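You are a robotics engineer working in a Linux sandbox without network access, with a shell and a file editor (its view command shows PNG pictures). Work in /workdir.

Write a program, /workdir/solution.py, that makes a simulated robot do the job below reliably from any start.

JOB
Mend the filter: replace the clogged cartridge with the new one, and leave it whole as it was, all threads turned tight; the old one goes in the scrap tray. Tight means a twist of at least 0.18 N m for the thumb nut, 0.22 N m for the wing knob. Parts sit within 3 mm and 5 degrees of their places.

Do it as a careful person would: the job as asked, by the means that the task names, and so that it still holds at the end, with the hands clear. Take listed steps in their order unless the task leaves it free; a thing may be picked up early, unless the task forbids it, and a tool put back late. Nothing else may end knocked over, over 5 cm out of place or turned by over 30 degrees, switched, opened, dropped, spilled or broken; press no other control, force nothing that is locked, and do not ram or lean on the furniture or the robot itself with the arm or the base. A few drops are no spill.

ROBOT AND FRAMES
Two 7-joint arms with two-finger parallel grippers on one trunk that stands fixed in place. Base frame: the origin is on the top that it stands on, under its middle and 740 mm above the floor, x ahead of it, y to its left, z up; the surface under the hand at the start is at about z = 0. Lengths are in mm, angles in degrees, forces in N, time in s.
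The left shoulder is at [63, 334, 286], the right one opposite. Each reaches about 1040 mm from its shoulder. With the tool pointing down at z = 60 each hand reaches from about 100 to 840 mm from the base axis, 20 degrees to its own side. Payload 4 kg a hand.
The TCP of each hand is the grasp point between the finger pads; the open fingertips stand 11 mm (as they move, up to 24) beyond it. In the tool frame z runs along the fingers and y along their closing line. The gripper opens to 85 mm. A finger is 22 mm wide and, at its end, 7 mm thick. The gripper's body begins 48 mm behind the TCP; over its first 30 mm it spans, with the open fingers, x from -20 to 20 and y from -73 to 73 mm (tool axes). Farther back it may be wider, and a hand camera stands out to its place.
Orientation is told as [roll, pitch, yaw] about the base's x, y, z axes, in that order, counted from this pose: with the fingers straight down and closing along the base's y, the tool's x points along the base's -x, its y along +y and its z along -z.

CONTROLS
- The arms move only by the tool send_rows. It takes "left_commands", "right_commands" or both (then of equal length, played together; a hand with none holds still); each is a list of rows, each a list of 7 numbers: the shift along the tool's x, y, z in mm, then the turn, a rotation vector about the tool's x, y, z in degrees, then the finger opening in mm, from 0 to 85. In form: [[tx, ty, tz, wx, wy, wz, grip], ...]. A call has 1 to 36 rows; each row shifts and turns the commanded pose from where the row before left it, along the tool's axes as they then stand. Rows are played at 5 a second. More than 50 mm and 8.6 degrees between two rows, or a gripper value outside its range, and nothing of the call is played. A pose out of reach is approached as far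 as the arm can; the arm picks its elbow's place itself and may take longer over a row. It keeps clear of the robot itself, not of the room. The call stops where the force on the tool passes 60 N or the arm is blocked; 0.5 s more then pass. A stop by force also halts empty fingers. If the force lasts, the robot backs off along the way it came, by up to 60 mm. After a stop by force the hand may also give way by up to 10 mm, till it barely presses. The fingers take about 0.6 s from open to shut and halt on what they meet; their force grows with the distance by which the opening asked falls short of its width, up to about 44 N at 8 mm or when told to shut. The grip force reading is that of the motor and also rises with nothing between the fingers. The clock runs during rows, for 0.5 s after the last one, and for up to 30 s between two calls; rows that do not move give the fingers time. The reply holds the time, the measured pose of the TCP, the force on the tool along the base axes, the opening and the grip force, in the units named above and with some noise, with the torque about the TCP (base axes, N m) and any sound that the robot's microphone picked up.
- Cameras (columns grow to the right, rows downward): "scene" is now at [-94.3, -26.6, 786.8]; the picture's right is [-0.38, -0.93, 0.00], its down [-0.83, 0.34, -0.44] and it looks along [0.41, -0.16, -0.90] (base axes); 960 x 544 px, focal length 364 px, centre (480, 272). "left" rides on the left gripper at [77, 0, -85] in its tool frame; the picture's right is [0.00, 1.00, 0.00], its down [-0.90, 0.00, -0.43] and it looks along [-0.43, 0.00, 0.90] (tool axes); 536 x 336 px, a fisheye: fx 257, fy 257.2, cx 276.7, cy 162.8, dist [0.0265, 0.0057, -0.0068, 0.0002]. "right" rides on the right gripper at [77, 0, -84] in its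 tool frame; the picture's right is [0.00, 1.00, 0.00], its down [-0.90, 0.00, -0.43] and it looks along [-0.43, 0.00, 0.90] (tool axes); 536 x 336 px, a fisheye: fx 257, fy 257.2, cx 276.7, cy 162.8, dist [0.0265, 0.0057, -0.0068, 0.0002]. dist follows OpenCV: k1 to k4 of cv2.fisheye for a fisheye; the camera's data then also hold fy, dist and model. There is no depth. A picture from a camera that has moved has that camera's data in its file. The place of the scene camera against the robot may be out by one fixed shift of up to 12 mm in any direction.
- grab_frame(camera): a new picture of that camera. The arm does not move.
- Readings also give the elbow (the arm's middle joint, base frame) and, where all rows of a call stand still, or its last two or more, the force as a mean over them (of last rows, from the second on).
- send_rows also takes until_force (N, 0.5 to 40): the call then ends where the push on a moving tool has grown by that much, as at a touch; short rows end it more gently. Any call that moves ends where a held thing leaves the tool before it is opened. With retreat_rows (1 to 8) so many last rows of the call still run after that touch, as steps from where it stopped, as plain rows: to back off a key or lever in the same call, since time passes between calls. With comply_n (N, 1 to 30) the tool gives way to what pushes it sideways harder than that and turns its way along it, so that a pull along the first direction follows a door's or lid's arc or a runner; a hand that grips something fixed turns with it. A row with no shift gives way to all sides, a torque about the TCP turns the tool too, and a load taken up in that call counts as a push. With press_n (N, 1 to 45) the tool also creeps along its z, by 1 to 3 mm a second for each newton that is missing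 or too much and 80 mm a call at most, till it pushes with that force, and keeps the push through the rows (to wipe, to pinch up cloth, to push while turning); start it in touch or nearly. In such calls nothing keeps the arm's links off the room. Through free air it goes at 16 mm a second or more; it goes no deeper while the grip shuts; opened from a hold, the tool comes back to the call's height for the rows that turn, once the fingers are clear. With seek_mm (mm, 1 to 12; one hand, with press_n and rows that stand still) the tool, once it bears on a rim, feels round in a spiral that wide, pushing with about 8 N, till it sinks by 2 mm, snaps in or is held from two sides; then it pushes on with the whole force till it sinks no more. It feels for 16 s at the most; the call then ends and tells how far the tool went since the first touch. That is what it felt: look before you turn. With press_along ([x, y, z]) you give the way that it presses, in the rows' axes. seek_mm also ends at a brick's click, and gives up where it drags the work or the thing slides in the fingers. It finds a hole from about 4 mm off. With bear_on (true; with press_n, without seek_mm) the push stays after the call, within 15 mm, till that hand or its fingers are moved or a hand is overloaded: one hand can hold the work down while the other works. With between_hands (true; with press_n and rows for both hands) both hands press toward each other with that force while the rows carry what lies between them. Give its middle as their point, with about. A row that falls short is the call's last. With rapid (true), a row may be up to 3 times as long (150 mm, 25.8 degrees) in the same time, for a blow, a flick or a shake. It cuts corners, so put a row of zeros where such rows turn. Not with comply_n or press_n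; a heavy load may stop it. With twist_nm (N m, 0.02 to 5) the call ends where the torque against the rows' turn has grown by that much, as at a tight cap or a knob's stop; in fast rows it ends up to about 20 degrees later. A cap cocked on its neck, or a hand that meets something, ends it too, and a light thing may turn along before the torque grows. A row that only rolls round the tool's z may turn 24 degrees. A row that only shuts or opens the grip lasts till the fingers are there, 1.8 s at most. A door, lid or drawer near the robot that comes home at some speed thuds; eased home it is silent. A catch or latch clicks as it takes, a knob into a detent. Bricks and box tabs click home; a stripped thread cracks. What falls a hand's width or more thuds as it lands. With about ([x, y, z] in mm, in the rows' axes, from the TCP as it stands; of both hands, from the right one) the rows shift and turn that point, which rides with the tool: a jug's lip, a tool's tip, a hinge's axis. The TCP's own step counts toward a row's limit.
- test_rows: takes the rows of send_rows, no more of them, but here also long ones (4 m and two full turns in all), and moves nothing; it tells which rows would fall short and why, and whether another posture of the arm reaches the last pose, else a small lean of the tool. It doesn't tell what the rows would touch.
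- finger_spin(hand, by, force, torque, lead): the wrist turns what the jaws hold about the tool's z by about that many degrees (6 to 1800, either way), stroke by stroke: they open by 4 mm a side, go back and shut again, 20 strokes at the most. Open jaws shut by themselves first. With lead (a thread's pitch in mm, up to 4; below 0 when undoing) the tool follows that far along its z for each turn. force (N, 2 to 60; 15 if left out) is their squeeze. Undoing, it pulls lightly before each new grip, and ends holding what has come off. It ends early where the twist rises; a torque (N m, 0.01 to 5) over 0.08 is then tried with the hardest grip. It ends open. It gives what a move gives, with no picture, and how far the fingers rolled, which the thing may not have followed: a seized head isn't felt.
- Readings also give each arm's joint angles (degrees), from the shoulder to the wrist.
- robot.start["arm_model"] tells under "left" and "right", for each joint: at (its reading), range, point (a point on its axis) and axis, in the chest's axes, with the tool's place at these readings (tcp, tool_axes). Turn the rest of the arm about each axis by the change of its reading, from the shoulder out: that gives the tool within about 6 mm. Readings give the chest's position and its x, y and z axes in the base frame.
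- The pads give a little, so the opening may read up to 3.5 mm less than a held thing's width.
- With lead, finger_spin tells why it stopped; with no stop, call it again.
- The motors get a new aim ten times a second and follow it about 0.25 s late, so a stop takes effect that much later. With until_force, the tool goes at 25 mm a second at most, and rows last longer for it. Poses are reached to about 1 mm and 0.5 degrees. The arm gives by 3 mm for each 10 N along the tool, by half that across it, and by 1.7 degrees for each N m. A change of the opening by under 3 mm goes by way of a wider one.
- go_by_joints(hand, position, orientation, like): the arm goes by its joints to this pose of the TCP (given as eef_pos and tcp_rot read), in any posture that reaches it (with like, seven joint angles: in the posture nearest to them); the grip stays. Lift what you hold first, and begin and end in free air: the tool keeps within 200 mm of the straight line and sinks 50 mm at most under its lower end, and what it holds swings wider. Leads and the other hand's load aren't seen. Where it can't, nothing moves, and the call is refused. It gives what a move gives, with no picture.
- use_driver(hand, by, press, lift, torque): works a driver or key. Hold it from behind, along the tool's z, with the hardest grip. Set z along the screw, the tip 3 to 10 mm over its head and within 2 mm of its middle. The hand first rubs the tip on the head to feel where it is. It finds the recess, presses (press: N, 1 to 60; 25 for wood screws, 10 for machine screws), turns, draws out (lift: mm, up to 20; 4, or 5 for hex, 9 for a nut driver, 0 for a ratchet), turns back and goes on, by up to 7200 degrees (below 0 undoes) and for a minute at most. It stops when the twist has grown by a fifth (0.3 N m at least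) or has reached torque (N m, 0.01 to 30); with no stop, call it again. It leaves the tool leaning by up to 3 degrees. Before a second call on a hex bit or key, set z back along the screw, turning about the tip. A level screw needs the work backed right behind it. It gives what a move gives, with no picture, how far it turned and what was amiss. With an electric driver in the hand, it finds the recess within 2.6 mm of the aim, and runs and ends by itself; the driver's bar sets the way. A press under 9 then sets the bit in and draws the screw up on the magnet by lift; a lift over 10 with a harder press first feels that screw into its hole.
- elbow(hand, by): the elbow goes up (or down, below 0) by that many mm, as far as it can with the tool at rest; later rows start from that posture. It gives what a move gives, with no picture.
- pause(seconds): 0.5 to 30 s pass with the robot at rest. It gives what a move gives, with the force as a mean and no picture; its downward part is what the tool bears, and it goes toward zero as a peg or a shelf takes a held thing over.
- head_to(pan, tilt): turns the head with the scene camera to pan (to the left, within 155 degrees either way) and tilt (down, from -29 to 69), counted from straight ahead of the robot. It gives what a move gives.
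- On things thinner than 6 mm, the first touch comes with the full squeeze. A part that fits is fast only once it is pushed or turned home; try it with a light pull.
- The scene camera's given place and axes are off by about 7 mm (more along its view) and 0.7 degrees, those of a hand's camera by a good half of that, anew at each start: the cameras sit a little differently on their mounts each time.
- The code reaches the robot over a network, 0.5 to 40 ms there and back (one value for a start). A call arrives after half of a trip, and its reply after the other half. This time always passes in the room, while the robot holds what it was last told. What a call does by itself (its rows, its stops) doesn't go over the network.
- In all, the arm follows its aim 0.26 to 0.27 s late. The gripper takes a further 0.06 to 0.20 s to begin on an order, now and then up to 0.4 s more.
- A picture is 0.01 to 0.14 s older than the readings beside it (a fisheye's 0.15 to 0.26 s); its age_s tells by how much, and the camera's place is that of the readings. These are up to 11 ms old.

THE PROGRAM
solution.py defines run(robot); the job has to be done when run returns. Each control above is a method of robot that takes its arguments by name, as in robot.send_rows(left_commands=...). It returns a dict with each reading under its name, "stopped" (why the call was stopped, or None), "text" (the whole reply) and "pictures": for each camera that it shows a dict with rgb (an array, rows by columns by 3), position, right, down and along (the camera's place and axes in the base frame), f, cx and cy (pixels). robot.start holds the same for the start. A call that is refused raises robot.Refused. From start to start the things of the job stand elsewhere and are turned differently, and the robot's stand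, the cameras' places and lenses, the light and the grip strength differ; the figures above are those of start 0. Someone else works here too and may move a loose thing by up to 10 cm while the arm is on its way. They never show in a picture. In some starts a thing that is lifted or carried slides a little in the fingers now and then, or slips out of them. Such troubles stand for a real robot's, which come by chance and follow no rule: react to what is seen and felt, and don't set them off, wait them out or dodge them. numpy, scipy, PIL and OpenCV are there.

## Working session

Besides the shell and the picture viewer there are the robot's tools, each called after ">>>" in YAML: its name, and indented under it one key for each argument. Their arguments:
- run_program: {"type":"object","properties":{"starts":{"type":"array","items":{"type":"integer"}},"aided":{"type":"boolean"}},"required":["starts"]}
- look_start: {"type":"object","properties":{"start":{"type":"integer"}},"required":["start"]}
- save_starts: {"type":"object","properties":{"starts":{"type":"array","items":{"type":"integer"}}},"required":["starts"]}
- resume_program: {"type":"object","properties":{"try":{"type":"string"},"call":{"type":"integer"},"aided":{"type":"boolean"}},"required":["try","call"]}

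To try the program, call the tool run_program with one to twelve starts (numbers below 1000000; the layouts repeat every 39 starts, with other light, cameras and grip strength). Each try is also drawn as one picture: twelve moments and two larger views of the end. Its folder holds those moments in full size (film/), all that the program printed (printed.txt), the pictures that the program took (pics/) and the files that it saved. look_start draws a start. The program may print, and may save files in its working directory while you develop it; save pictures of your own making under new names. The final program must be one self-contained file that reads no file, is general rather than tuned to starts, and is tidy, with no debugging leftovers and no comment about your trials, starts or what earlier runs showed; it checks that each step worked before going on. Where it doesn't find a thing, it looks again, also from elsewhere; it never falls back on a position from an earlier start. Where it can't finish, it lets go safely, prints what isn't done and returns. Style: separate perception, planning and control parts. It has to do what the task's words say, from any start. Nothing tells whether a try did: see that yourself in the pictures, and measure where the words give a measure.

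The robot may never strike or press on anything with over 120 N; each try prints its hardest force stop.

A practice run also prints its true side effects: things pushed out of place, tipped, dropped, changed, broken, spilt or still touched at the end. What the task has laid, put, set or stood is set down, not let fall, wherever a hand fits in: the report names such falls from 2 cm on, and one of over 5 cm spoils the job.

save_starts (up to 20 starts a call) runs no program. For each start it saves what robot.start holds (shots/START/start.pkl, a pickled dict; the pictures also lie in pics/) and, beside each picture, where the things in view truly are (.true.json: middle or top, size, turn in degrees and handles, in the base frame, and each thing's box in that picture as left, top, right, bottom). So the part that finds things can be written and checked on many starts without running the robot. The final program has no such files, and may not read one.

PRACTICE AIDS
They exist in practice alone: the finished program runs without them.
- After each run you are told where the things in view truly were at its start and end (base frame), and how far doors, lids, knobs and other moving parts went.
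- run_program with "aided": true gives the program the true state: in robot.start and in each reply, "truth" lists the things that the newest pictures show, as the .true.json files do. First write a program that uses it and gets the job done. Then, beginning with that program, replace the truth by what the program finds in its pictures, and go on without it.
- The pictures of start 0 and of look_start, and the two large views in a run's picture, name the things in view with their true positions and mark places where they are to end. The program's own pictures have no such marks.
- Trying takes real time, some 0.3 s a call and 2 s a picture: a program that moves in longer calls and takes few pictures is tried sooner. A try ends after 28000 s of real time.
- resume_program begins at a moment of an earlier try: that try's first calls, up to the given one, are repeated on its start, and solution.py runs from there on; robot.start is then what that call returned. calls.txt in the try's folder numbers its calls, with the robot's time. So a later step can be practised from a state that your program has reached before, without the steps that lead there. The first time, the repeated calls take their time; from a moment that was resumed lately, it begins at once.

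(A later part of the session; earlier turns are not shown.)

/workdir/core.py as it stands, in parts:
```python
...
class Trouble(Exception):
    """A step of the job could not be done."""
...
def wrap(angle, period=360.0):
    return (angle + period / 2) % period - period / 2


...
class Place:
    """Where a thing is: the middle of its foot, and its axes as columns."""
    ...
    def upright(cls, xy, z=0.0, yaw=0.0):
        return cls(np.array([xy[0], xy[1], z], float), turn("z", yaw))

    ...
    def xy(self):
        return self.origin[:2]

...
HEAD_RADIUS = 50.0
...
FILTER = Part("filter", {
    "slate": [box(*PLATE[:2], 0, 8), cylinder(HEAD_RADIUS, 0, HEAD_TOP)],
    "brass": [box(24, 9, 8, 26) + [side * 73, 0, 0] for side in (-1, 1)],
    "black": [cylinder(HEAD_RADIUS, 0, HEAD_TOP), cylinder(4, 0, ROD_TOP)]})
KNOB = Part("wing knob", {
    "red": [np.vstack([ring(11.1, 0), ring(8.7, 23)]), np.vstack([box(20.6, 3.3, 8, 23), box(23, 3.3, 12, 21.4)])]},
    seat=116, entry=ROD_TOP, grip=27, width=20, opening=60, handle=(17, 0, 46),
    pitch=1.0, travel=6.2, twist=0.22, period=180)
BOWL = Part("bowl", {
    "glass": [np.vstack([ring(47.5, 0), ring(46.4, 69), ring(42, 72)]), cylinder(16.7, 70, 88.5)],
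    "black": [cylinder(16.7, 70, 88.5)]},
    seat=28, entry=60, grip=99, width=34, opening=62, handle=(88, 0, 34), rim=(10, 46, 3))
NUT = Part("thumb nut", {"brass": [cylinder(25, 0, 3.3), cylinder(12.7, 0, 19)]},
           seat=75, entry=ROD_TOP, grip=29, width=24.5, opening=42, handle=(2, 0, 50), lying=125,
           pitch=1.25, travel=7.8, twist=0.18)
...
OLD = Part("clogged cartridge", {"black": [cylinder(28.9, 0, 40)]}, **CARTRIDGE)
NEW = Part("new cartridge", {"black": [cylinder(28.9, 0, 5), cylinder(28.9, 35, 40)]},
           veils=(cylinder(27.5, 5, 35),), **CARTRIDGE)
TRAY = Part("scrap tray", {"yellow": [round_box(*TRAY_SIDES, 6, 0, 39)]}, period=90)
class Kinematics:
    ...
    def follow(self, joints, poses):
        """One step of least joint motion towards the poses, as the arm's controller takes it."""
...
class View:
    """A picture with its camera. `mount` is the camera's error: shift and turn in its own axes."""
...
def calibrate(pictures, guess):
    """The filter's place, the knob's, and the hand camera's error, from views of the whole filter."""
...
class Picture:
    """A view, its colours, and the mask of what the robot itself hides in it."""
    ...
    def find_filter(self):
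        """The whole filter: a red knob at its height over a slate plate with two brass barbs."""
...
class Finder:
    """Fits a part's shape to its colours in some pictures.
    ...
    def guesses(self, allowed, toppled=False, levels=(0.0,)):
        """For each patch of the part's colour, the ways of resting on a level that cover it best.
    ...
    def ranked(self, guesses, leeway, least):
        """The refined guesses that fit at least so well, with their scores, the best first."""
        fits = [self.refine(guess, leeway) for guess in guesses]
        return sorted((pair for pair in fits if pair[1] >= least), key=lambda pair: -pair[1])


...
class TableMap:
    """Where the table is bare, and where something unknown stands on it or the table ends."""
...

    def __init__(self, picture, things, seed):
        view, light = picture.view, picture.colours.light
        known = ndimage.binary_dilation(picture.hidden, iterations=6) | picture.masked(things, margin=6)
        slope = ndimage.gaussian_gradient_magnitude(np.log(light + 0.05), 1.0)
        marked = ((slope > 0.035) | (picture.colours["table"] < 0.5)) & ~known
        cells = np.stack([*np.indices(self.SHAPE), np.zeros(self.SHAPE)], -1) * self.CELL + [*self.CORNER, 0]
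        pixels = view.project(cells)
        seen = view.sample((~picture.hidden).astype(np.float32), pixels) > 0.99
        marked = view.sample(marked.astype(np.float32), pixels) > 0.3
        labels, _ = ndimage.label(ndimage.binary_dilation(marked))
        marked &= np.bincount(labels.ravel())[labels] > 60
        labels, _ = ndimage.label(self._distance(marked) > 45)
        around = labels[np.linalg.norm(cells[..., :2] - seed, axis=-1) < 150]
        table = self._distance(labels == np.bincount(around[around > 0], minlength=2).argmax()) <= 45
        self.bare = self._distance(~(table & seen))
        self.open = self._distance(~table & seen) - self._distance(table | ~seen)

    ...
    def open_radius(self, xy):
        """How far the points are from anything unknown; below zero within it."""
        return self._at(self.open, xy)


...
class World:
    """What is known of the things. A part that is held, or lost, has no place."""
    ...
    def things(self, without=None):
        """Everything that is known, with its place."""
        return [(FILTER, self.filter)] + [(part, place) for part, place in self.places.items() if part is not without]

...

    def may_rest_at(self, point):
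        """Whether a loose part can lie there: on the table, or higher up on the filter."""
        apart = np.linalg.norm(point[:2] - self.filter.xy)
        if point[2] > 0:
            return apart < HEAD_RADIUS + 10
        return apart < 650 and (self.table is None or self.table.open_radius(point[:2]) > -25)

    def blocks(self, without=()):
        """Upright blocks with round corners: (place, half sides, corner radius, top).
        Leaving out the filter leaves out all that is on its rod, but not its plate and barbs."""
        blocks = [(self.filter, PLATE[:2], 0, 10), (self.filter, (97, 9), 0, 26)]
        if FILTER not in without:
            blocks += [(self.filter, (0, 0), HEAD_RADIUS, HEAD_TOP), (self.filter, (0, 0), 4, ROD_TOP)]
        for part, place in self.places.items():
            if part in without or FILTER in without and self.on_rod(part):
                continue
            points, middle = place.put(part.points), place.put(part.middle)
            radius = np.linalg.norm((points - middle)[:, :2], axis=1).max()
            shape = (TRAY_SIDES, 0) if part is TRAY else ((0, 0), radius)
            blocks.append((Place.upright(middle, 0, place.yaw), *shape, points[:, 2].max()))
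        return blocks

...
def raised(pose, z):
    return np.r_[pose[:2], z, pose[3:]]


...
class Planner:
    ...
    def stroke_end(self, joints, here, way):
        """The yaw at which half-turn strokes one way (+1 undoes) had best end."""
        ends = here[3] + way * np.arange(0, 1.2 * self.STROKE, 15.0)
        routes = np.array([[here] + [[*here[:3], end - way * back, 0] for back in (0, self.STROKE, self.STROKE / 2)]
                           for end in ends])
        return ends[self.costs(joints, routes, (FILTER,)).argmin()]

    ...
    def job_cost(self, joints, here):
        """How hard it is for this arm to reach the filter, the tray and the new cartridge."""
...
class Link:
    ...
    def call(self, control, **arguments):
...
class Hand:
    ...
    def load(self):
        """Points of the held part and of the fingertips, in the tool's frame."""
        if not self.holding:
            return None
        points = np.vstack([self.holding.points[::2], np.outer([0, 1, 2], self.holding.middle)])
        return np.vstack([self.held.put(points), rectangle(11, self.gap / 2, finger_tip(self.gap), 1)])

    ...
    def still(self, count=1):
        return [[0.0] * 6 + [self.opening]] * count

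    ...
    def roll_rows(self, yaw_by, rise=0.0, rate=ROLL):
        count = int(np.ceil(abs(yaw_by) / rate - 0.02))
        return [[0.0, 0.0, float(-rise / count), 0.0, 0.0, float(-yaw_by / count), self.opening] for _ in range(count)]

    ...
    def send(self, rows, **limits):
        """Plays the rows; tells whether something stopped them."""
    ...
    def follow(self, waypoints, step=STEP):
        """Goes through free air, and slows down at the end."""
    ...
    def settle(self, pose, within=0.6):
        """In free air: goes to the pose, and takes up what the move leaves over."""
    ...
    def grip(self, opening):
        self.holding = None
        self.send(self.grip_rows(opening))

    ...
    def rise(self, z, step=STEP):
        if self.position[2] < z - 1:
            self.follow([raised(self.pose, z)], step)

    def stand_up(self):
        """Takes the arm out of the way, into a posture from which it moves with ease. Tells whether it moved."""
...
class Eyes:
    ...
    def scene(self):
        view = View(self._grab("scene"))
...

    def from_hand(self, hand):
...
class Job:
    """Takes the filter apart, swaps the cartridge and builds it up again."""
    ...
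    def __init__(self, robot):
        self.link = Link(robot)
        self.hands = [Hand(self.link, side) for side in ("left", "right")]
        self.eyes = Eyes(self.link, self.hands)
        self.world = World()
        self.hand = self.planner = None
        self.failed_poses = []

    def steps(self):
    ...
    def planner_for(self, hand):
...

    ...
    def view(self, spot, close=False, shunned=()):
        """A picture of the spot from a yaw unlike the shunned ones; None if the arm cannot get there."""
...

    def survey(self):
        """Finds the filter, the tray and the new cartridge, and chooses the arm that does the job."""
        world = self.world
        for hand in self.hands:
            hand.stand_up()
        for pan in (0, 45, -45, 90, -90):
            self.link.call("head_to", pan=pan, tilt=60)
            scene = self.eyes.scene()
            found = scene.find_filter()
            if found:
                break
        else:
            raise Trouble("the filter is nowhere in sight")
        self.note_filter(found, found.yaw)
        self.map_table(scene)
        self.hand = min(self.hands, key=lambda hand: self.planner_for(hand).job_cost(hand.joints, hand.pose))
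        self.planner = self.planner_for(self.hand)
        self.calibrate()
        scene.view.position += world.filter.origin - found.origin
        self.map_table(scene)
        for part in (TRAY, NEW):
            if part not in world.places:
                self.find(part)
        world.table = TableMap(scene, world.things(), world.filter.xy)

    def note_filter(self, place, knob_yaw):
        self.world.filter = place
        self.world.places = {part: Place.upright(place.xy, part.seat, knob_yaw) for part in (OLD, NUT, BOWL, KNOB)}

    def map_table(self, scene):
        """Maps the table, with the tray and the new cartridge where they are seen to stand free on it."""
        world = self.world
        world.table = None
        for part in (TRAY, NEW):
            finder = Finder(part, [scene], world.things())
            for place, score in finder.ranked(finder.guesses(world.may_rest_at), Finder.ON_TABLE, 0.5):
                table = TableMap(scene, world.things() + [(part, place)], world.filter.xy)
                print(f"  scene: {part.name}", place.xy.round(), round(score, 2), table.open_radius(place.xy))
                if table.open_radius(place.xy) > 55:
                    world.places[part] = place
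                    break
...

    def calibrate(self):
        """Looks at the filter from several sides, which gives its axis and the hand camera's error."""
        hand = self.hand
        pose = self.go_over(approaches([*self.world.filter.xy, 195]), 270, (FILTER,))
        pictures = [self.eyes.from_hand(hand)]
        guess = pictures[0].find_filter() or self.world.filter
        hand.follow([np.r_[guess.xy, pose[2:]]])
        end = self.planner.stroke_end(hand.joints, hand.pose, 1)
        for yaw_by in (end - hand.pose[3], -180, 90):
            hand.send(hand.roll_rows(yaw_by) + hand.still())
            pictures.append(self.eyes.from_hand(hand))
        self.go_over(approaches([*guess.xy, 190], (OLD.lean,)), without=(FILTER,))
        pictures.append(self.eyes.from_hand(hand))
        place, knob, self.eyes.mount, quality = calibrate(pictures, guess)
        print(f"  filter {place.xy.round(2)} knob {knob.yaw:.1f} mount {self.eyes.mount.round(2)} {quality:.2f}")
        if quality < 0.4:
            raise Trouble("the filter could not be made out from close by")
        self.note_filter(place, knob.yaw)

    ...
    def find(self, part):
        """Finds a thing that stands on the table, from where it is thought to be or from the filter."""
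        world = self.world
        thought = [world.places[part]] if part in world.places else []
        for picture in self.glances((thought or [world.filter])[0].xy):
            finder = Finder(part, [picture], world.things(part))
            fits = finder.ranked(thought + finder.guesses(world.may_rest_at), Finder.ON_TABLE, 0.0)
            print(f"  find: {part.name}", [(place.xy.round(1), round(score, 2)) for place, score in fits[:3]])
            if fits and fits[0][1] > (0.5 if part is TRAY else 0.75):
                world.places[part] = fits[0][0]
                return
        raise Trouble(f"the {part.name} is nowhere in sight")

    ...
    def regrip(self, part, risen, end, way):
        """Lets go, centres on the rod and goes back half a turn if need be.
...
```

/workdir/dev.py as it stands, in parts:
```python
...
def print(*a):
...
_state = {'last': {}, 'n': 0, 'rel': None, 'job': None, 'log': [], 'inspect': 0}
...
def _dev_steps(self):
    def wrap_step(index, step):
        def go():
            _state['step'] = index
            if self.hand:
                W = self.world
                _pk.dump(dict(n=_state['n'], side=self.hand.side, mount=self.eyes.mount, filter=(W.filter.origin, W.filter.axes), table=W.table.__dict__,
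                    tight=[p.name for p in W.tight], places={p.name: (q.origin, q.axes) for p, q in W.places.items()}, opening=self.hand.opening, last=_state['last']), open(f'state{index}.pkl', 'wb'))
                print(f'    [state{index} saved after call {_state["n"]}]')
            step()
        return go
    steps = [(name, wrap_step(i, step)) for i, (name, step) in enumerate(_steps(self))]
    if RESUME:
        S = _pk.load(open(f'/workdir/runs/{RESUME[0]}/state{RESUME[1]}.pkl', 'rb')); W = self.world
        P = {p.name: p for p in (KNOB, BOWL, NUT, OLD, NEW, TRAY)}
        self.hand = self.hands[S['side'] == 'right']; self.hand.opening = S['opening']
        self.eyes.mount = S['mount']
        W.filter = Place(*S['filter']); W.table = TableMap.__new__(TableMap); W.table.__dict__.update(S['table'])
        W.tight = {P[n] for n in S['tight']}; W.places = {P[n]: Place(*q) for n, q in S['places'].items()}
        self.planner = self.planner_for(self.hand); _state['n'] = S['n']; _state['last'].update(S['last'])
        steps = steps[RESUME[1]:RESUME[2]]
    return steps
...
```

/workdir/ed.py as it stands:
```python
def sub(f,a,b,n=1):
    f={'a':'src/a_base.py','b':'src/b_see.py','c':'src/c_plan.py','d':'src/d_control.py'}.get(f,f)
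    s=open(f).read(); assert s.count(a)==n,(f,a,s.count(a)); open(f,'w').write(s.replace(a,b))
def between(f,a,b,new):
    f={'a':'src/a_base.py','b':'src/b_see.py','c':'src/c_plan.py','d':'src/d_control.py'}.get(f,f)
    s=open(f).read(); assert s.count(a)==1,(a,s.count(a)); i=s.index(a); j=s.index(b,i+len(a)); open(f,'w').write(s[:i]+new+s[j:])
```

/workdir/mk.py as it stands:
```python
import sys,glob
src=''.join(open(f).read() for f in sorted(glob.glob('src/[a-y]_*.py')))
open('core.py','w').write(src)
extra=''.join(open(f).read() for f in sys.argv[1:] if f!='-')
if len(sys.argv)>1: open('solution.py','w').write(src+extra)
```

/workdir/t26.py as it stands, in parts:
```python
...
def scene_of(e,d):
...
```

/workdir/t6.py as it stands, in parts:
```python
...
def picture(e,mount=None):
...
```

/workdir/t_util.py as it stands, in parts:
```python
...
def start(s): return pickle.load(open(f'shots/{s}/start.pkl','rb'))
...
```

View /workdir/pics/m.png

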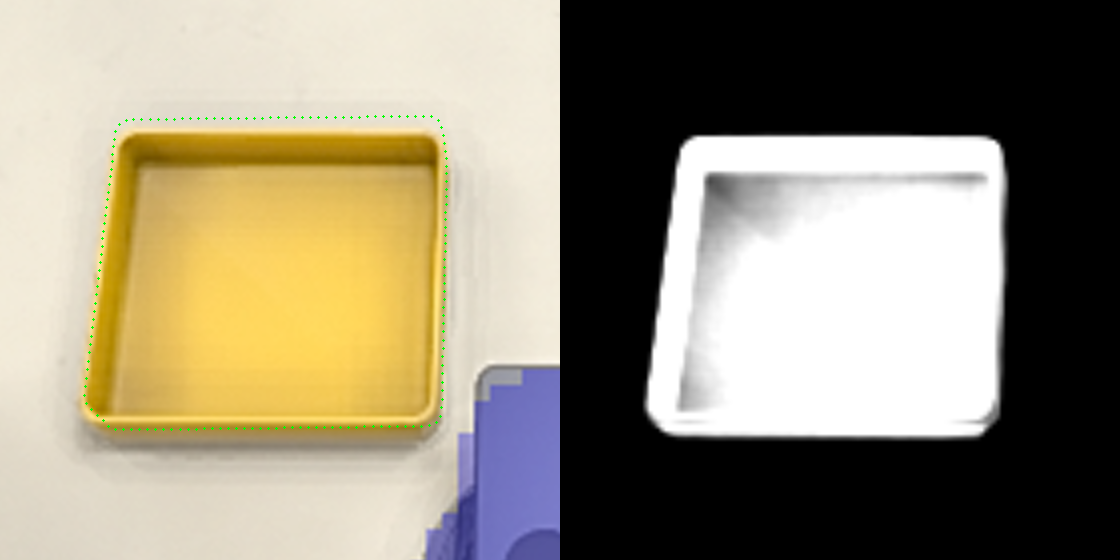

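```bash
cd /workdir; python3 - <<'E'
from ed import *
between('d','    def survey(self):','    def calibrate(self):','''    def survey(self):
        """Finds the filter, the tray and the new cartridge, and chooses the arm that does the job."""
        world = self.world
        for hand in self.hands:
            hand.stand_up()
        for pan in (0, 45, -45, 90, -90):
            self.link.call("head_to", pan=pan, tilt=60)
            self.scene = self.eyes.scene()
            found = self.scene.find_filter()
            if found:
                break
        else:
            raise Trouble("the filter is nowhere in sight")
        self.note_filter(found, found.yaw)
        self.map_table()
        self.hand = min(self.hands, key=lambda hand: self.planner_for(hand).job_cost(hand.joints, hand.pose))
        self.planner = self.planner_for(self.hand)
        self.calibrate()
        self.scene.view.position += world.filter.origin - found.origin
        self.map_table()
        for part in (TRAY, NEW):
            if part not in world.places:
                self.find(part)
                world.table = TableMap(self.scene, world.things())

    def note_filter(self, place, knob_yaw):
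        self.world.filter = place
        self.world.places = {part: Place.upright(place.xy, part.seat, knob_yaw) for part in (OLD, NUT, BOWL, KNOB)}

    def stands_free(self, part, place):
        """Whether the scene picture shows nothing else close round the place, which rules out the leaflet's drawings."""
        return TableMap(self.scene, self.world.things(part) + [(part, place)]).open_radius(place.xy) > 55

    def map_table(self):
        """Maps the table, with the tray and the new cartridge if the scene picture shows them."""
        world = self.world
        for part, least in ((TRAY, 0.3), (NEW, 0.5)):
            finder = Finder(part, [self.scene], world.things())
            for place, score in finder.ranked(finder.guesses(world.is_near), Finder.ON_TABLE, least):
                print(f"  scene: {part.name}", place.xy.round(), round(score, 2))
                if self.stands_free(part, place):
                    world.places[part] = place
                    break
        world.table = TableMap(self.scene, world.things())

''')
between('d','            fits = finder.ranked(thought + finder.guesses','        raise Trouble(f"the {part.name} is nowhere in sight")','''            guesses = thought + finder.guesses(world.is_near)
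            for place, score in finder.ranked(guesses, Finder.ON_TABLE, 0.5 if part is TRAY else 0.75):
                print(f"  find: {part.name}", place.xy.round(1), round(score, 2))
                if world.may_rest_at(place.origin * [1, 1, 0]) or self.stands_free(part, place):
                    world.places[part] = place
                    return
''')
sub('d','self.hand = self.planner = None','self.hand = self.planner = self.scene = None')
between('c','    def may_rest_at','    def blocks','''    def is_near(self, point, within=650.0):
        return np.linalg.norm(point[:2] - self.filter.xy) < within

    def may_rest_at(self, point):
        """Whether a loose part can lie there: on the table, or higher up on the filter."""
        if point[2] > 0:
            return self.is_near(point, HEAD_RADIUS + 10)
        return self.is_near(point) and self.table.open_radius(point[:2]) > -25

''')
sub('b','def __init__(self, picture, things, seed):\n        view, light = picture.view, picture.colours.light','def __init__(self, picture, things):\n        view, light, seed = picture.view, picture.colours.light, dict(things)[FILTER].xy')
sub('dev.py',"opening=self.hand.opening, last","opening=self.hand.opening, scene=self.scene.view.picture, shidden=self.scene.hidden, last")
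sub('dev.py',"        self.eyes.mount = S['mount']\n","        self.eyes.mount = S['mount']\n        if 'scene' in S: self.scene = Picture(View(S['scene']), S['shidden'])\n")
E
python3 mk.py dev.py; cat > t28.py <<'E'
# offline: scene detection and hand-camera fallback on all logged runs
from t26 import *
import io,contextlib
class J(Job):
    def __init__(s): s.world=World()
for run in sum((sorted(glob.glob('runs/'+a+'*')) for a in sys.argv[1:]),[]):
    L=load(run); s=int(run.split('start')[1]); e=[x for x in L if x['camera']=='scene'][-1]
    j=J(); j.scene=scene_of(e,start(s%39)); f=j.scene.find_filter(); T=L[0]['truth']
    true=np.array(T['wing knob']['centre'][:2]); j.scene.view.position[:2]+=true-f.xy
    j.note_filter(Place.upright(true,0,f.yaw),0)
    with contextlib.redirect_stdout(io.StringIO()): j.map_table()
    print(run[5:],*[(p.name[:3],round(float(np.linalg.norm(j.world.places[p].xy-T[p.name]['centre'][:2]))) if p in j.world.places and p.name in T else None) for p in (TRAY,NEW)],end=' | ')
    if s==87:
        for p in (TRAY,NEW): del j.world.places[p]
        j.world.table=TableMap(j.scene,j.world.things())
        j.glances=lambda c:[picture(x) for x in L if 'find' in x['where']]
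        for p in (TRAY,NEW): j.find(p); print(j.world.places[p].xy)
E
python3 t28.py 031 032 035 038
```

```text
031_start15 ('scr', 6) ('new', 4) | 031_start20 ('scr', 3) ('new', 2) | 031_start21 ('scr', None) ('new', 7) | 031_start25 ('scr', None) ('new', None) | 031_start26 ('scr', 8) ('new', 4) | 031_start28 ('scr', None) ('new', 1) | 031_start29 ('scr', None) ('new', 1) | 031_start31 ('scr', None) ('new', 7) | 031_start35 ('scr', 4) ('new', 6) | 031_start37 ('scr', 4) ('new', 1) | 031_start7 ('scr', 9) ('new', 7) | 031_start9 ('scr', None) ('new', 6) | 032_start20 ('scr', 3) ('new', 2) | 032_start26 ('scr', 8) ('new', 4) | 032_start28 ('scr', None) ('new', 5) | 032_start35 ('scr', 5) ('new', 6) | 032_start37 ('scr', 4) ('new', 0) | 032_start7 ('scr', 10) ('new', 8) | 035_start40 ('scr', 10) ('new', 6) | 035_start41 ('scr', 2) ('new', 2) | 035_start42 ('scr', 4) ('new', 4) | 035_start43 ('scr', 8) ('new', 4) | 035_start44 ('scr', 3) ('new', 4) | 035_start45 ('scr', None) ('new', 4) | 038_start78 ('scr', 9) ('new', 4) | 038_start79 ('scr', 9) ('new', 4) | 038_start80 ('scr', 3) ('new', 1) | 038_start81 ('scr', 3) ('new', 3) | 038_start82 ('scr', 6) ('new', 4) | 038_start83 ('scr', 8) ('new', 5) | 038_start84 ('scr', None) ('new', 7) | 038_start86 ('scr', 4) ('new', 6) | 038_start87 ('scr', None) ('new', 2) |   find: scrap tray [129.3 120.5] 0.97
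[129.33 120.54]
  find: new cartridge [ 310.1 -147.3] 0.88
[ 310.15 -147.28]
038_start88 ('scr', 5) ('new', 4) | 038_start89 ('scr', 5) ('new', 2) | 038_start90 ('scr', 1) ('new', 1) | 
```

```bash
cd /workdir; sed -i 's/if p in j.world.places and p.name in T else None/if p in j.world.places and p.name in T else p in j.world.places/' t28.py; python3 t28.py 031_start2 031_start9 038_start87
```

```text
031_start20 ('scr', 3) ('new', 2) | 031_start21 ('scr', True) ('new', 7) | 031_start25 ('scr', True) ('new', False) | 031_start26 ('scr', 8) ('new', 4) | 031_start28 ('scr', True) ('new', 1) | 031_start29 ('scr', True) ('new', 1) | 031_start9 ('scr', True) ('new', 6) | 038_start87 ('scr', True) ('new', 2) |   find: scrap tray [129.3 120.5] 0.97
[129.33 120.54]
  find: new cartridge [ 310.1 -147.3] 0.88
[ 310.15 -147.28]
```

>>> run_program:
  starts: [87,91,92,93,94,95,96,97,99,100,101,102]
  aided: true

```text
start 87: the program ran to its end; ended at 743 s after 299 calls; force stops 0; side effects: none; picture: runs/039_start87/film.png
truly, at the start (base frame, mm): new cartridge middle [309.0, -149.0, 20.0], turned -89.0 degrees; filter bowl middle [185.0, -200.0, 72.0], turned 90.0 degrees; thumb nut middle [185.0, -200.0, 84.0], turned 90.0 degrees; wing knob middle [185.0, -200.0, 128.0], turned 90.0 degrees; clogged cartridge middle [185.0, -200.0, 55.0], turned 90.0 degrees; scrap tray top [130.0, 120.0, 4.0], turned 90.0 degrees
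truly, at the end (base frame, mm): new cartridge middle [185.0, -201.0, 55.0], turned 149.0 degrees; filter bowl middle [186.0, -200.0, 72.0], turned 104.0 degrees; thumb nut middle [185.0, -200.0, 84.0], turned 127.0 degrees; wing knob middle [185.0, -200.0, 128.0], turned 58.0 degrees; clogged cartridge middle [129.0, 120.0, 24.0], turned 46.0 degrees; scrap tray top [130.0, 120.0, 4.0], turned 90.0 degrees
real time 940 calls 299 clock 742.6 slips 0 seeks 0

start 91: the program ran to its end; ended at 689 s after 284 calls; force stops 0; side effects: none; picture: runs/039_start91/film.png
truly, at the start (base frame, mm): new cartridge middle [285.0, -148.0, 20.0], turned -102.0 degrees; filter bowl middle [215.0, 0.0, 72.0], turned -90.0 degrees; thumb nut middle [215.0, 0.0, 84.0], turned -90.0 degrees; wing knob middle [215.0, 0.0, 128.0], turned -90.0 degrees; clogged cartridge middle [215.0, 0.0, 55.0], turned -90.0 degrees; scrap tray top [270.0, -320.0, 4.0], turned -90.0 degrees; leaflet middle [638.0, 24.0, 133.0], turned -96.0 degrees; scrap tray middle [270.0, -320.0, 20.0], turned -90.0 degrees
truly, at the end (base frame, mm): new cartridge middle [215.0, -1.0, 55.0], turned -89.0 degrees; filter bowl middle [216.0, 0.0, 72.0], turned -135.0 degrees; thumb nut middle [215.0, 0.0, 84.0], turned -138.0 degrees; wing knob middle [215.0, 0.0, 128.0], turned -89.0 degrees; clogged cartridge middle [271.0, -320.0, 24.0], turned -45.0 degrees; scrap tray top [270.0, -320.0, 4.0], turned -90.0 degrees
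real time 868 calls 284 clock 689.0 slips 0 seeks 0

start 92: the program ran to its end; ended at 682 s after 290 calls; force stops 0; side effects: none; picture: runs/039_start92/film.png
truly, at the start (base frame, mm): new cartridge middle [240.0, -137.0, 20.0], turned -27.0 degrees; filter bowl middle [265.0, 50.0, 72.0], turned -90.0 degrees; thumb nut middle [265.0, 50.0, 84.0], turned -90.0 degrees; wing knob middle [265.0, 50.0, 128.0], turned -90.0 degrees; clogged cartridge middle [265.0, 50.0, 55.0], turned -90.0 degrees; scrap tray top [320.0, -270.0, 4.0], turned -90.0 degrees; leaflet middle [698.0, 54.0, 133.0], turned -94.0 degrees; scrap tray middle [320.0, -270.0, 20.0], turned -90.0 degrees
truly, at the end (base frame, mm): new cartridge middle [265.0, 49.0, 55.0], turned -37.0 degrees; filter bowl middle [265.0, 49.0, 72.0], turned -90.0 degrees; thumb nut middle [265.0, 50.0, 84.0], turned -75.0 degrees; wing knob middle [265.0, 50.0, 128.0], turned -68.0 degrees; clogged cartridge middle [321.0, -269.0, 24.0], turned -45.0 degrees; scrap tray top [320.0, -270.0, 4.0], turned -90.0 degrees
real time 827 calls 290 clock 682.4 slips 0 seeks 0

start 93: the program ran to its end; ended at 748 s after 286 calls; force stops 0; side effects: none; picture: runs/039_start93/film.png
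truly, at the start (base frame, mm): new cartridge middle [202.0, -28.0, 20.0], turned -132.0 degrees; filter bowl middle [115.0, 150.0, 72.0], turned -90.0 degrees; thumb nut middle [115.0, 150.0, 84.0], turned -90.0 degrees; wing knob middle [115.0, 150.0, 128.0], turned -90.0 degrees; clogged cartridge middle [115.0, 150.0, 55.0], turned -90.0 degrees; scrap tray top [170.0, -170.0, 4.0], turned -90.0 degrees; leaflet middle [424.0, 239.0, 133.0], turned -87.0 degrees; scrap tray middle [170.0, -170.0, 20.0], turned -90.0 degrees
truly, at the end (base frame, mm): new cartridge middle [115.0, 150.0, 55.0], turned 102.0 degrees; filter bowl middle [115.0, 151.0, 72.0], turned -30.0 degrees; thumb nut middle [115.0, 150.0, 84.0], turned 85.0 degrees; wing knob middle [115.0, 150.0, 128.0], turned 5.0 degrees; clogged cartridge middle [170.0, -169.0, 24.0], turned -45.0 degrees; scrap tray top [170.0, -170.0, 4.0], turned -90.0 degrees
real time 953 calls 286 clock 748.3 slips 0 seeks 0

start 94: the program ran to its end; ended at 734 s after 293 calls; force stops 0; side effects: none; picture: runs/039_start94/film.png
truly, at the start (base frame, mm): new cartridge middle [338.0, 36.0, 20.0], turned 179.0 degrees; filter bowl middle [215.0, 100.0, 72.0], turned -90.0 degrees; thumb nut middle [215.0, 100.0, 84.0], turned -90.0 degrees; wing knob middle [215.0, 100.0, 128.0], turned -90.0 degrees; clogged cartridge middle [215.0, 100.0, 55.0], turned -90.0 degrees; scrap tray top [270.0, -220.0, 4.0], turned -90.0 degrees; leaflet middle [560.0, 77.0, 133.0], turned -93.0 degrees; scrap tray middle [270.0, -220.0, 20.0], turned -90.0 degrees
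truly, at the end (base frame, mm): new cartridge middle [215.0, 99.0, 55.0], turned -135.0 degrees; filter bowl middle [216.0, 100.0, 72.0], turned -45.0 degrees; thumb nut middle [215.0, 100.0, 84.0], turned -129.0 degrees; wing knob middle [215.0, 100.0, 128.0], turned -99.0 degrees; clogged cartridge middle [272.0, -220.0, 24.0], turned -151.0 degrees; scrap tray top [270.0, -220.0, 4.0], turned -90.0 degrees
real time 906 calls 293 clock 734.1 slips 0 seeks 1

start 95: the program ran to its end; ended at 802 s after 321 calls; force stops 0; side effects: none; picture: runs/039_start95/film.png
truly, at the start (base frame, mm): new cartridge middle [110.0, 2.0, 20.0], turned 128.0 degrees; filter bowl middle [265.0, 50.0, 72.0], turned -90.0 degrees; thumb nut middle [265.0, 50.0, 84.0], turned -90.0 degrees; wing knob middle [265.0, 50.0, 128.0], turned -90.0 degrees; clogged cartridge middle [265.0, 50.0, 55.0], turned -90.0 degrees; scrap tray top [320.0, -270.0, 4.0], turned -90.0 degrees; leaflet middle [618.0, 91.0, 133.0], turned -103.0 degrees; scrap tray middle [320.0, -270.0, 20.0], turned -90.0 degrees
truly, at the end (base frame, mm): new cartridge middle [265.0, 49.0, 55.0], turned -164.0 degrees; filter bowl middle [264.0, 50.0, 72.0], turned -91.0 degrees; thumb nut middle [265.0, 50.0, 84.0], turned -126.0 degrees; wing knob middle [265.0, 50.0, 128.0], turned -109.0 degrees; clogged cartridge middle [320.0, -271.0, 24.0], turned 119.0 degrees; scrap tray top [320.0, -270.0, 4.0], turned -90.0 degrees
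real time 984 calls 321 clock 801.8 slips 0 seeks 0

start 96: the program ran to its end; ended at 738 s after 305 calls; force stops 0; side effects: none; picture: runs/039_start96/film.png
truly, at the start (base frame, mm): new cartridge middle [696.0, 39.0, 20.0], turned 172.0 degrees; filter bowl middle [600.0, -85.0, 72.0], turned 0.0 degrees; thumb nut middle [600.0, -85.0, 84.0], turned 0.0 degrees; wing knob middle [600.0, -85.0, 128.0], turned 0.0 degrees; clogged cartridge middle [600.0, -85.0, 55.0], turned 0.0 degrees; scrap tray top [920.0, -30.0, 4.0], turned 0.0 degrees; leaflet middle [610.0, 235.0, 133.0], turned -14.0 degrees
truly, at the end (base frame, mm): new cartridge middle [599.0, -85.0, 55.0], turned -140.0 degrees; filter bowl middle [599.0, -85.0, 72.0], turned 0.0 degrees; thumb nut middle [600.0, -85.0, 84.0], turned -39.0 degrees; wing knob middle [600.0, -85.0, 128.0], turned -19.0 degrees; clogged cartridge middle [922.0, -29.0, 24.0], turned 15.0 degrees; scrap tray top [920.0, -30.0, 4.0], turned 0.0 degrees
real time 963 calls 305 clock 738.0 slips 0 seeks 1

start 97: the program ran to its end; ended at 758 s after 317 calls; force stops 0; side effects: none; picture: runs/039_start97/film.png
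truly, at the start (base frame, mm): new cartridge middle [210.0, -118.0, 20.0], turned 80.0 degrees; filter bowl middle [265.0, 50.0, 72.0], turned -90.0 degrees; thumb nut middle [265.0, 50.0, 84.0], turned -90.0 degrees; wing knob middle [265.0, 50.0, 128.0], turned -90.0 degrees; clogged cartridge middle [265.0, 50.0, 55.0], turned -90.0 degrees; scrap tray top [320.0, -270.0, 4.0], turned -90.0 degrees; leaflet middle [625.0, -83.0, 133.0], turned -88.0 degrees; scrap tray middle [320.0, -270.0, 20.0], turned -90.0 degrees
truly, at the end (base frame, mm): new cartridge middle [264.0, 50.0, 55.0], turned 81.0 degrees; filter bowl middle [265.0, 49.0, 72.0], turned -90.0 degrees; thumb nut middle [265.0, 50.0, 84.0], turned -114.0 degrees; wing knob middle [265.0, 50.0, 128.0], turned -75.0 degrees; clogged cartridge middle [319.0, -270.0, 24.0], turned 119.0 degrees; scrap tray top [320.0, -270.0, 4.0], turned -90.0 degrees
real time 925 calls 317 clock 758.4 slips 0 seeks 2

start 99: the program ran to its end; ended at 700 s after 297 calls; force stops 0; side effects: none; picture: runs/039_start99/film.png
truly, at the start (base frame, mm): new cartridge middle [634.0, 53.0, 20.0], turned -37.0 degrees; filter bowl middle [600.0, -85.0, 72.0], turned 0.0 degrees; thumb nut middle [600.0, -85.0, 84.0], turned 0.0 degrees; wing knob middle [600.0, -85.0, 128.0], turned 0.0 degrees; clogged cartridge middle [600.0, -85.0, 55.0], turned 0.0 degrees; scrap tray top [863.0, -62.0, 4.0], turned 103.0 degrees; leaflet middle [643.0, 299.0, 133.0], turned -13.0 degrees
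truly, at the end (base frame, mm): new cartridge middle [600.0, -86.0, 55.0], turned -18.0 degrees; filter bowl middle [601.0, -85.0, 72.0], turned -14.0 degrees; thumb nut middle [600.0, -85.0, 84.0], turned -11.0 degrees; wing knob middle [600.0, -85.0, 128.0], turned 19.0 degrees; clogged cartridge middle [863.0, -61.0, 24.0], turned 43.0 degrees; scrap tray top [863.0, -62.0, 4.0], turned 103.0 degrees
real time 872 calls 297 clock 700.4 slips 0 seeks 0

start 100: the program ran to its end; ended at 709 s after 283 calls; force stops 0; side effects: none; picture: runs/039_start100/film.png
truly, at the start (base frame, mm): new cartridge middle [223.0, -70.0, 20.0], turned 77.0 degrees; filter bowl middle [215.0, 50.0, 72.0], turned -90.0 degrees; thumb nut middle [215.0, 50.0, 84.0], turned -90.0 degrees; wing knob middle [215.0, 50.0, 128.0], turned -90.0 degrees; clogged cartridge middle [215.0, 50.0, 55.0], turned -90.0 degrees; scrap tray top [270.0, -270.0, 4.0], turned -90.0 degrees; leaflet middle [534.0, 113.0, 133.0], turned -95.0 degrees; scrap tray middle [270.0, -270.0, 20.0], turned -90.0 degrees
truly, at the end (base frame, mm): new cartridge middle [214.0, 50.0, 55.0], turned 78.0 degrees; filter bowl middle [215.0, 51.0, 72.0], turned -135.0 degrees; thumb nut middle [215.0, 50.0, 84.0], turned -129.0 degrees; wing knob middle [215.0, 50.0, 128.0], turned -46.0 degrees; clogged cartridge middle [272.0, -268.0, 24.0], turned 0.0 degrees; scrap tray top [270.0, -270.0, 4.0], turned -90.0 degrees
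real time 859 calls 283 clock 709.3 slips 0 seeks 1

start 101: the program ran to its end; ended at 707 s after 295 calls; force stops 0; side effects: none; picture: runs/039_start101/film.png
truly, at the start (base frame, mm): new cartridge middle [192.0, -214.0, 20.0], turned 49.0 degrees; filter bowl middle [215.0, -50.0, 72.0], turned -90.0 degrees; thumb nut middle [215.0, -50.0, 84.0], turned -90.0 degrees; wing knob middle [215.0, -50.0, 128.0], turned -90.0 degrees; clogged cartridge middle [215.0, -50.0, 55.0], turned -90.0 degrees; scrap tray top [270.0, -370.0, 4.0], turned -90.0 degrees; leaflet middle [554.0, 83.0, 133.0], turned -83.0 degrees; scrap tray middle [270.0, -370.0, 20.0], turned -90.0 degrees
truly, at the end (base frame, mm): new cartridge middle [214.0, -50.0, 55.0], turned 46.0 degrees; filter bowl middle [215.0, -51.0, 72.0], turned -90.0 degrees; thumb nut middle [215.0, -50.0, 84.0], turned -84.0 degrees; wing knob middle [215.0, -50.0, 128.0], turned -112.0 degrees; clogged cartridge middle [271.0, -367.0, 24.0], turned -45.0 degrees; scrap tray top [270.0, -370.0, 4.0], turned -90.0 degrees
real time 913 calls 295 clock 707.3 slips 0 seeks 1

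start 102: the program ran to its end; ended at 746 s after 298 calls; force stops 0; side effects: none; picture: runs/039_start102/film.png
truly, at the start (base frame, mm): new cartridge middle [202.0, -71.0, 20.0], turned -48.0 degrees; filter bowl middle [215.0, 100.0, 72.0], turned -90.0 degrees; thumb nut middle [215.0, 100.0, 84.0], turned -90.0 degrees; wing knob middle [215.0, 100.0, 128.0], turned -90.0 degrees; clogged cartridge middle [215.0, 100.0, 55.0], turned -90.0 degrees; scrap tray top [270.0, -220.0, 4.0], turned -90.0 degrees; leaflet middle [597.0, 1.0, 133.0], turned -99.0 degrees; scrap tray middle [270.0, -220.0, 20.0], turned -90.0 degrees
truly, at the end (base frame, mm): new cartridge middle [215.0, 100.0, 55.0], turned 20.0 degrees; filter bowl middle [216.0, 100.0, 72.0], turned -136.0 degrees; thumb nut middle [215.0, 100.0, 84.0], turned -114.0 degrees; wing knob middle [215.0, 100.0, 128.0], turned -76.0 degrees; clogged cartridge middle [271.0, -220.0, 24.0], turned -150.0 degrees; scrap tray top [270.0, -220.0, 4.0], turned -90.0 degrees
real time 982 calls 298 clock 746.3 slips 0 seeks 0
```

```bash
cd /workdir; for d in runs/038_* runs/039_*; do echo "$(basename $d): $(grep -E '^  tight' $d/debug.txt | awk '{printf "%s/%s/%s ",substr($2,1,1),$3,$5}') $(grep -E 'stops' $d/debug.txt | awk '{v=$(NF-3); if (v>1.4 || v<-1.4) printf "%s:%s ",$1,v}') $(grep -cE 'MOVED' $d/debug.txt)mv $(grep -cE 'inspect' $d/debug.txt)insp $(grep -oE 'cost [0-9]+' $d/debug.txt | awk '$2>600{printf "c%s ",$2}')"; done; grep -h MOVED runs/038_*/debug.txt runs/039_*/debug.txt | cut -c1-150; grep state9 runs/039_start92/debug.txt
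cat > brk2.py <<'E'
RESUME = ('039_start92', 9, 9)
def run(robot):
    job = Job(robot); job.steps(); hand, world = job.hand, job.world; part = KNOB
    hand.opening = part.opening
    yaw = hand.pose[3] + wrap(-68 - hand.pose[3], 180)
    pose = np.r_[world.filter.xy, part.seat + part.grip, yaw, 0]
    hand.follow([raised(pose, hand.pose[2]), pose], 15); hand.settle(pose)
    end = job.planner.stroke_end(hand.joints, hand.pose, -1)
    for _ in range(3):
        hand.send(job.regrip(part, 0.0, end, -1)[0] + hand.still(3)); out = []
        for _ in range(12):
            r = job.link.call('send_rows', **{hand.side + '_commands': hand.roll_rows(-6, 0, 3) + hand.still(3)})
            out.append(round(float(hand.torque[2]), 2))
            if r.get('heard'): out.append(r['heard'])
        hand.aim = hand.place
        _b.print(out, hand.gap)
    hand.grip(part.opening); hand.rise(180); job.eyes.from_hand(hand)
E
python3 mk.py dev.py brk2.py
```

```text
038_start78: T/0.47/48 T/0.34/46  wing:8.9  0mv 0insp 
038_start79: T/0.45/6 T/0.41/50  new:5.9 thumb:9.5 wing:8.5  2mv 1insp c607 
038_start80: T/0.47/3 T/0.45/44  thumb:48.1 thumb:9.9  1mv 0insp 
038_start81: F/0.43/66 T/0.24/1 T/0.46/20  thumb:10.0  2mv 1insp c1965 
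038_start82: T/0.47/3 T/0.43/15  thumb:10.2  0mv 0insp c884 
038_start83: T/0.47/5 T/0.43/45  thumb:10.3  0mv 0insp c609 
038_start84: T/0.32/1 T/0.42/17   1mv 0insp 
038_start86: T/0.47/4 T/0.50/46  wing:8.8  1mv 1insp c674 
038_start87:   0mv 0insp 
038_start88: T/0.47/2 T/0.38/54   2mv 0insp 
038_start89: T/0.47/2 T/0.51/50   1mv 1insp c833 c871 
038_start90: T/0.26/0 T/0.40/56   2mv 1insp 
039_start100: T/0.41/1 T/0.44/38  thumb:10.2  0mv 0insp 
039_start101: T/0.32/1 T/0.51/26  thumb:10.1  0mv 0insp 
039_start102: T/0.29/2 T/0.45/22   1mv 1insp c1335 
039_start87: F/0.47/66 F/0.43/66 T/0.22/-0 T/0.45/18   0mv 0insp 
039_start91: T/0.37/1 T/0.42/18   0mv 0insp 
039_start92: T/0.47/6 T/0.57/51   0mv 0insp 
039_start93: T/0.30/1 T/0.34/3  wing:8.4  0mv 0insp c690 
039_start94: F/0.34/66 T/0.30/1 T/0.35/10  wing:7.6  1mv 0insp 
039_start95: T/0.34/1 T/0.52/25   1mv 1insp c1494 
039_start96: T/0.47/3 T/0.44/25  thumb:3.6 thumb:3.3  3mv 1insp 
039_start97: F/0.44/66 F/0.40/66 T/0.23/-0 T/0.44/19  thumb:10.3 wing:8.3  0mv 0insp 
039_start99: T/0.47/4 T/0.37/38   0mv 0insp 
    [call 110 t=297.4] MOVED thumb nut: [214.0, 100.0, 94.0] -> [215.0, 99.0, 102.0] tilt 1 yaw -52.0 [214.8  99.6 122.1]
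    [call 143 t=368.8] MOVED new cartridge: [139.0, -63.0, 20.0] -> [83.0, -36.0, 20.0] tilt 0 yaw -38.0 [138.7 -63.7  67.5]
    [call 116 t=296.9] MOVED thumb nut: [215.0, 1.0, 95.0] -> [216.0, 0.0, 103.0] tilt 0 yaw -68.0 [215.5   0.4 121. ]
    [call 58 t=159.1] MOVED wing knob: [165.0, 50.0, 137.0] -> [166.0, 50.0, 145.0] tilt 0 yaw -21.0 [165.7  50.  160.2]
    [call 166 t=405.6] MOVED thumb nut: [340.0, 198.0, 10.0] -> [295.0, 230.0, 10.0] tilt 0 yaw -51.0 [341.8 197.7  46.3]
    [call 135 t=356.4] MOVED clogged cartridge: [918.0, -31.0, 28.0] -> [918.0, -31.0, 24.0] tilt 0 yaw 35.0 [919.  -30.7  35.1]
    [call 159 t=396.3] MOVED clogged cartridge: [279.0, -227.0, 28.0] -> [278.0, -226.0, 24.0] tilt 0 yaw -127.0 [ 278.7 -229.7   35.3]
    [call 215 t=530.0] MOVED filter bowl: [380.0, 4.0, 44.0] -> [357.0, -28.0, 44.0] tilt 0 yaw -91.0 [381.7   5.8 158.4]
    [call 216 t=530.8] MOVED filter bowl: [357.0, -28.0, 44.0] -> [338.0, -54.0, 44.0] tilt 0 yaw -91.0 [380.    4.6 160.1]
    [call 164 t=416.3] MOVED clogged cartridge: [226.0, -195.0, 30.0] -> [226.0, -196.0, 24.0] tilt 0 yaw 58.0 [ 226.6 -198.6   45.1]
    [call 56 t=156.4] MOVED wing knob: [214.0, 100.0, 136.0] -> [215.0, 100.0, 144.0] tilt 0 yaw 21.0 [215.  100.3 159. ]
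    [call 141 t=364.4] MOVED new cartridge: [167.0, -74.0, 20.0] -> [151.0, -11.0, 20.0] tilt 0 yaw -3.0 [166.6 -75.   67.4]
    [call 147 t=376.2] MOVED new cartridge: [202.0, -71.0, 20.0] -> [120.0, -60.0, 20.0] tilt 0 yaw -42.0 [202.4 -71.   67.7]
    [call 115 t=308.8] MOVED thumb nut: [216.0, 100.0, 95.0] -> [217.0, 100.0, 103.0] tilt 0 yaw -67.0 [215.6  99.8 122.1]
    [call 140 t=366.0] MOVED new cartridge: [110.0, 2.0, 20.0] -> [61.0, 90.0, 20.0] tilt 0 yaw 141.0 [110.4   1.1  66.2]
    [call 53 t=153.5] MOVED wing knob: [599.0, -85.0, 136.0] -> [599.0, -84.0, 144.0] tilt 0 yaw 81.0 [599.1 -84.4 158.9]
    [call 139 t=350.5] MOVED clogged cartridge: [922.0, -29.0, 29.0] -> [922.0, -29.0, 24.0] tilt 0 yaw 15.0 [919.3 -29.5  35.3]
    [call 171 t=401.6] MOVED thumb nut: [438.0, -27.0, 10.0] -> [381.0, -13.0, 10.0] tilt 0 yaw -8.0 [437.1 -26.1  47.6]
    [state9 saved after call 288]
```

>>> resume_program:
  try: "039_start92"
  call: 288
  aided: true

```text
start 92: the program ran to its end; ended at 754 s after 47 calls; force stops 0; side effects: none; picture: runs/040_start92/film.png
truly, at the start (base frame, mm): new cartridge middle [240.0, -137.0, 20.0], turned -27.0 degrees; filter bowl middle [265.0, 50.0, 72.0], turned -90.0 degrees; thumb nut middle [265.0, 50.0, 84.0], turned -90.0 degrees; wing knob middle [265.0, 50.0, 128.0], turned -90.0 degrees; clogged cartridge middle [265.0, 50.0, 55.0], turned -90.0 degrees; scrap tray top [320.0, -270.0, 4.0], turned -90.0 degrees; leaflet middle [698.0, 54.0, 133.0], turned -94.0 degrees; scrap tray middle [320.0, -270.0, 20.0], turned -90.0 degrees
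truly, at the end (base frame, mm): new cartridge middle [265.0, 50.0, 55.0], turned -37.0 degrees; filter bowl middle [422.0, -53.0, 44.0], turned -91.0 degrees; thumb nut middle [265.0, 50.0, 84.0], turned -72.0 degrees; wing knob middle [411.0, 78.0, 12.0], turned -26.0 degrees; clogged cartridge middle [321.0, -268.0, 24.0], turned -45.0 degrees; scrap tray top [320.0, -270.0, 4.0], turned -90.0 degrees; scrap tray middle [320.0, -270.0, 20.0], turned -90.0 degrees; leaflet middle [698.0, 54.0, 133.0], turned -94.0 degrees
[0.2, 0.2, 0.18, 0.2, 0.18, 0.17, 0.2, 0.24, 0.15, 0.11, 0.19, 0.18] 5.5
[0.2, 0.05, 0.13, 0.15, 0.05, 0.23, 0.08, 0.14, 0.12, 0.21, 0.25, 0.15] 5.3
[0.09, 0.12, 0.22, 0.18, 0.22, 0.16, 0.21, 0.14, 0.21, 0.17, 0.17, 0.17] 5.1
```

```bash
cd /workdir; cat > brk3.py <<'E'

# test after the job: the knob's breakaway torque, or how far it can be overtightened
_steps3 = Job.steps
def _knob_test(job):
    hand, part = job.hand, KNOB; over = _state['rng'].random() < 0.3
    pose = np.r_[job.world.filter.xy, part.seat + part.grip, hand.pose[3], 0]
    hand.follow([pose], 15); hand.settle(pose)
    end = job.planner.stroke_end(hand.joints, hand.pose, -1)
    hand.send(hand.still(4)); zero = hand.torque[2]
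    for _ in range(3 if over else 1):
        hand.send(job.regrip(part, 0.0, end, -1)[0] + hand.still(3)); out = []
        for _ in range(10):
            r = job.link.call('send_rows', **{hand.side + '_commands': hand.roll_rows(-7 if over else 1.5, 0, 3) + hand.still(3)})
            out.append(round(100 * abs(float(hand.torque[2] - zero))))
            if r.get('heard'): out.append(r['heard'])
        hand.aim = hand.place
        print('! over' if over else '! break', out if over else max(out))
    hand.grip(part.opening); hand.rise(180)
Job.steps = lambda self: _steps3(self)[:-1] + [('test', lambda: _knob_test(self))]
E
python3 mk.py dev.py brk3.py
```

```text
(no output)
```

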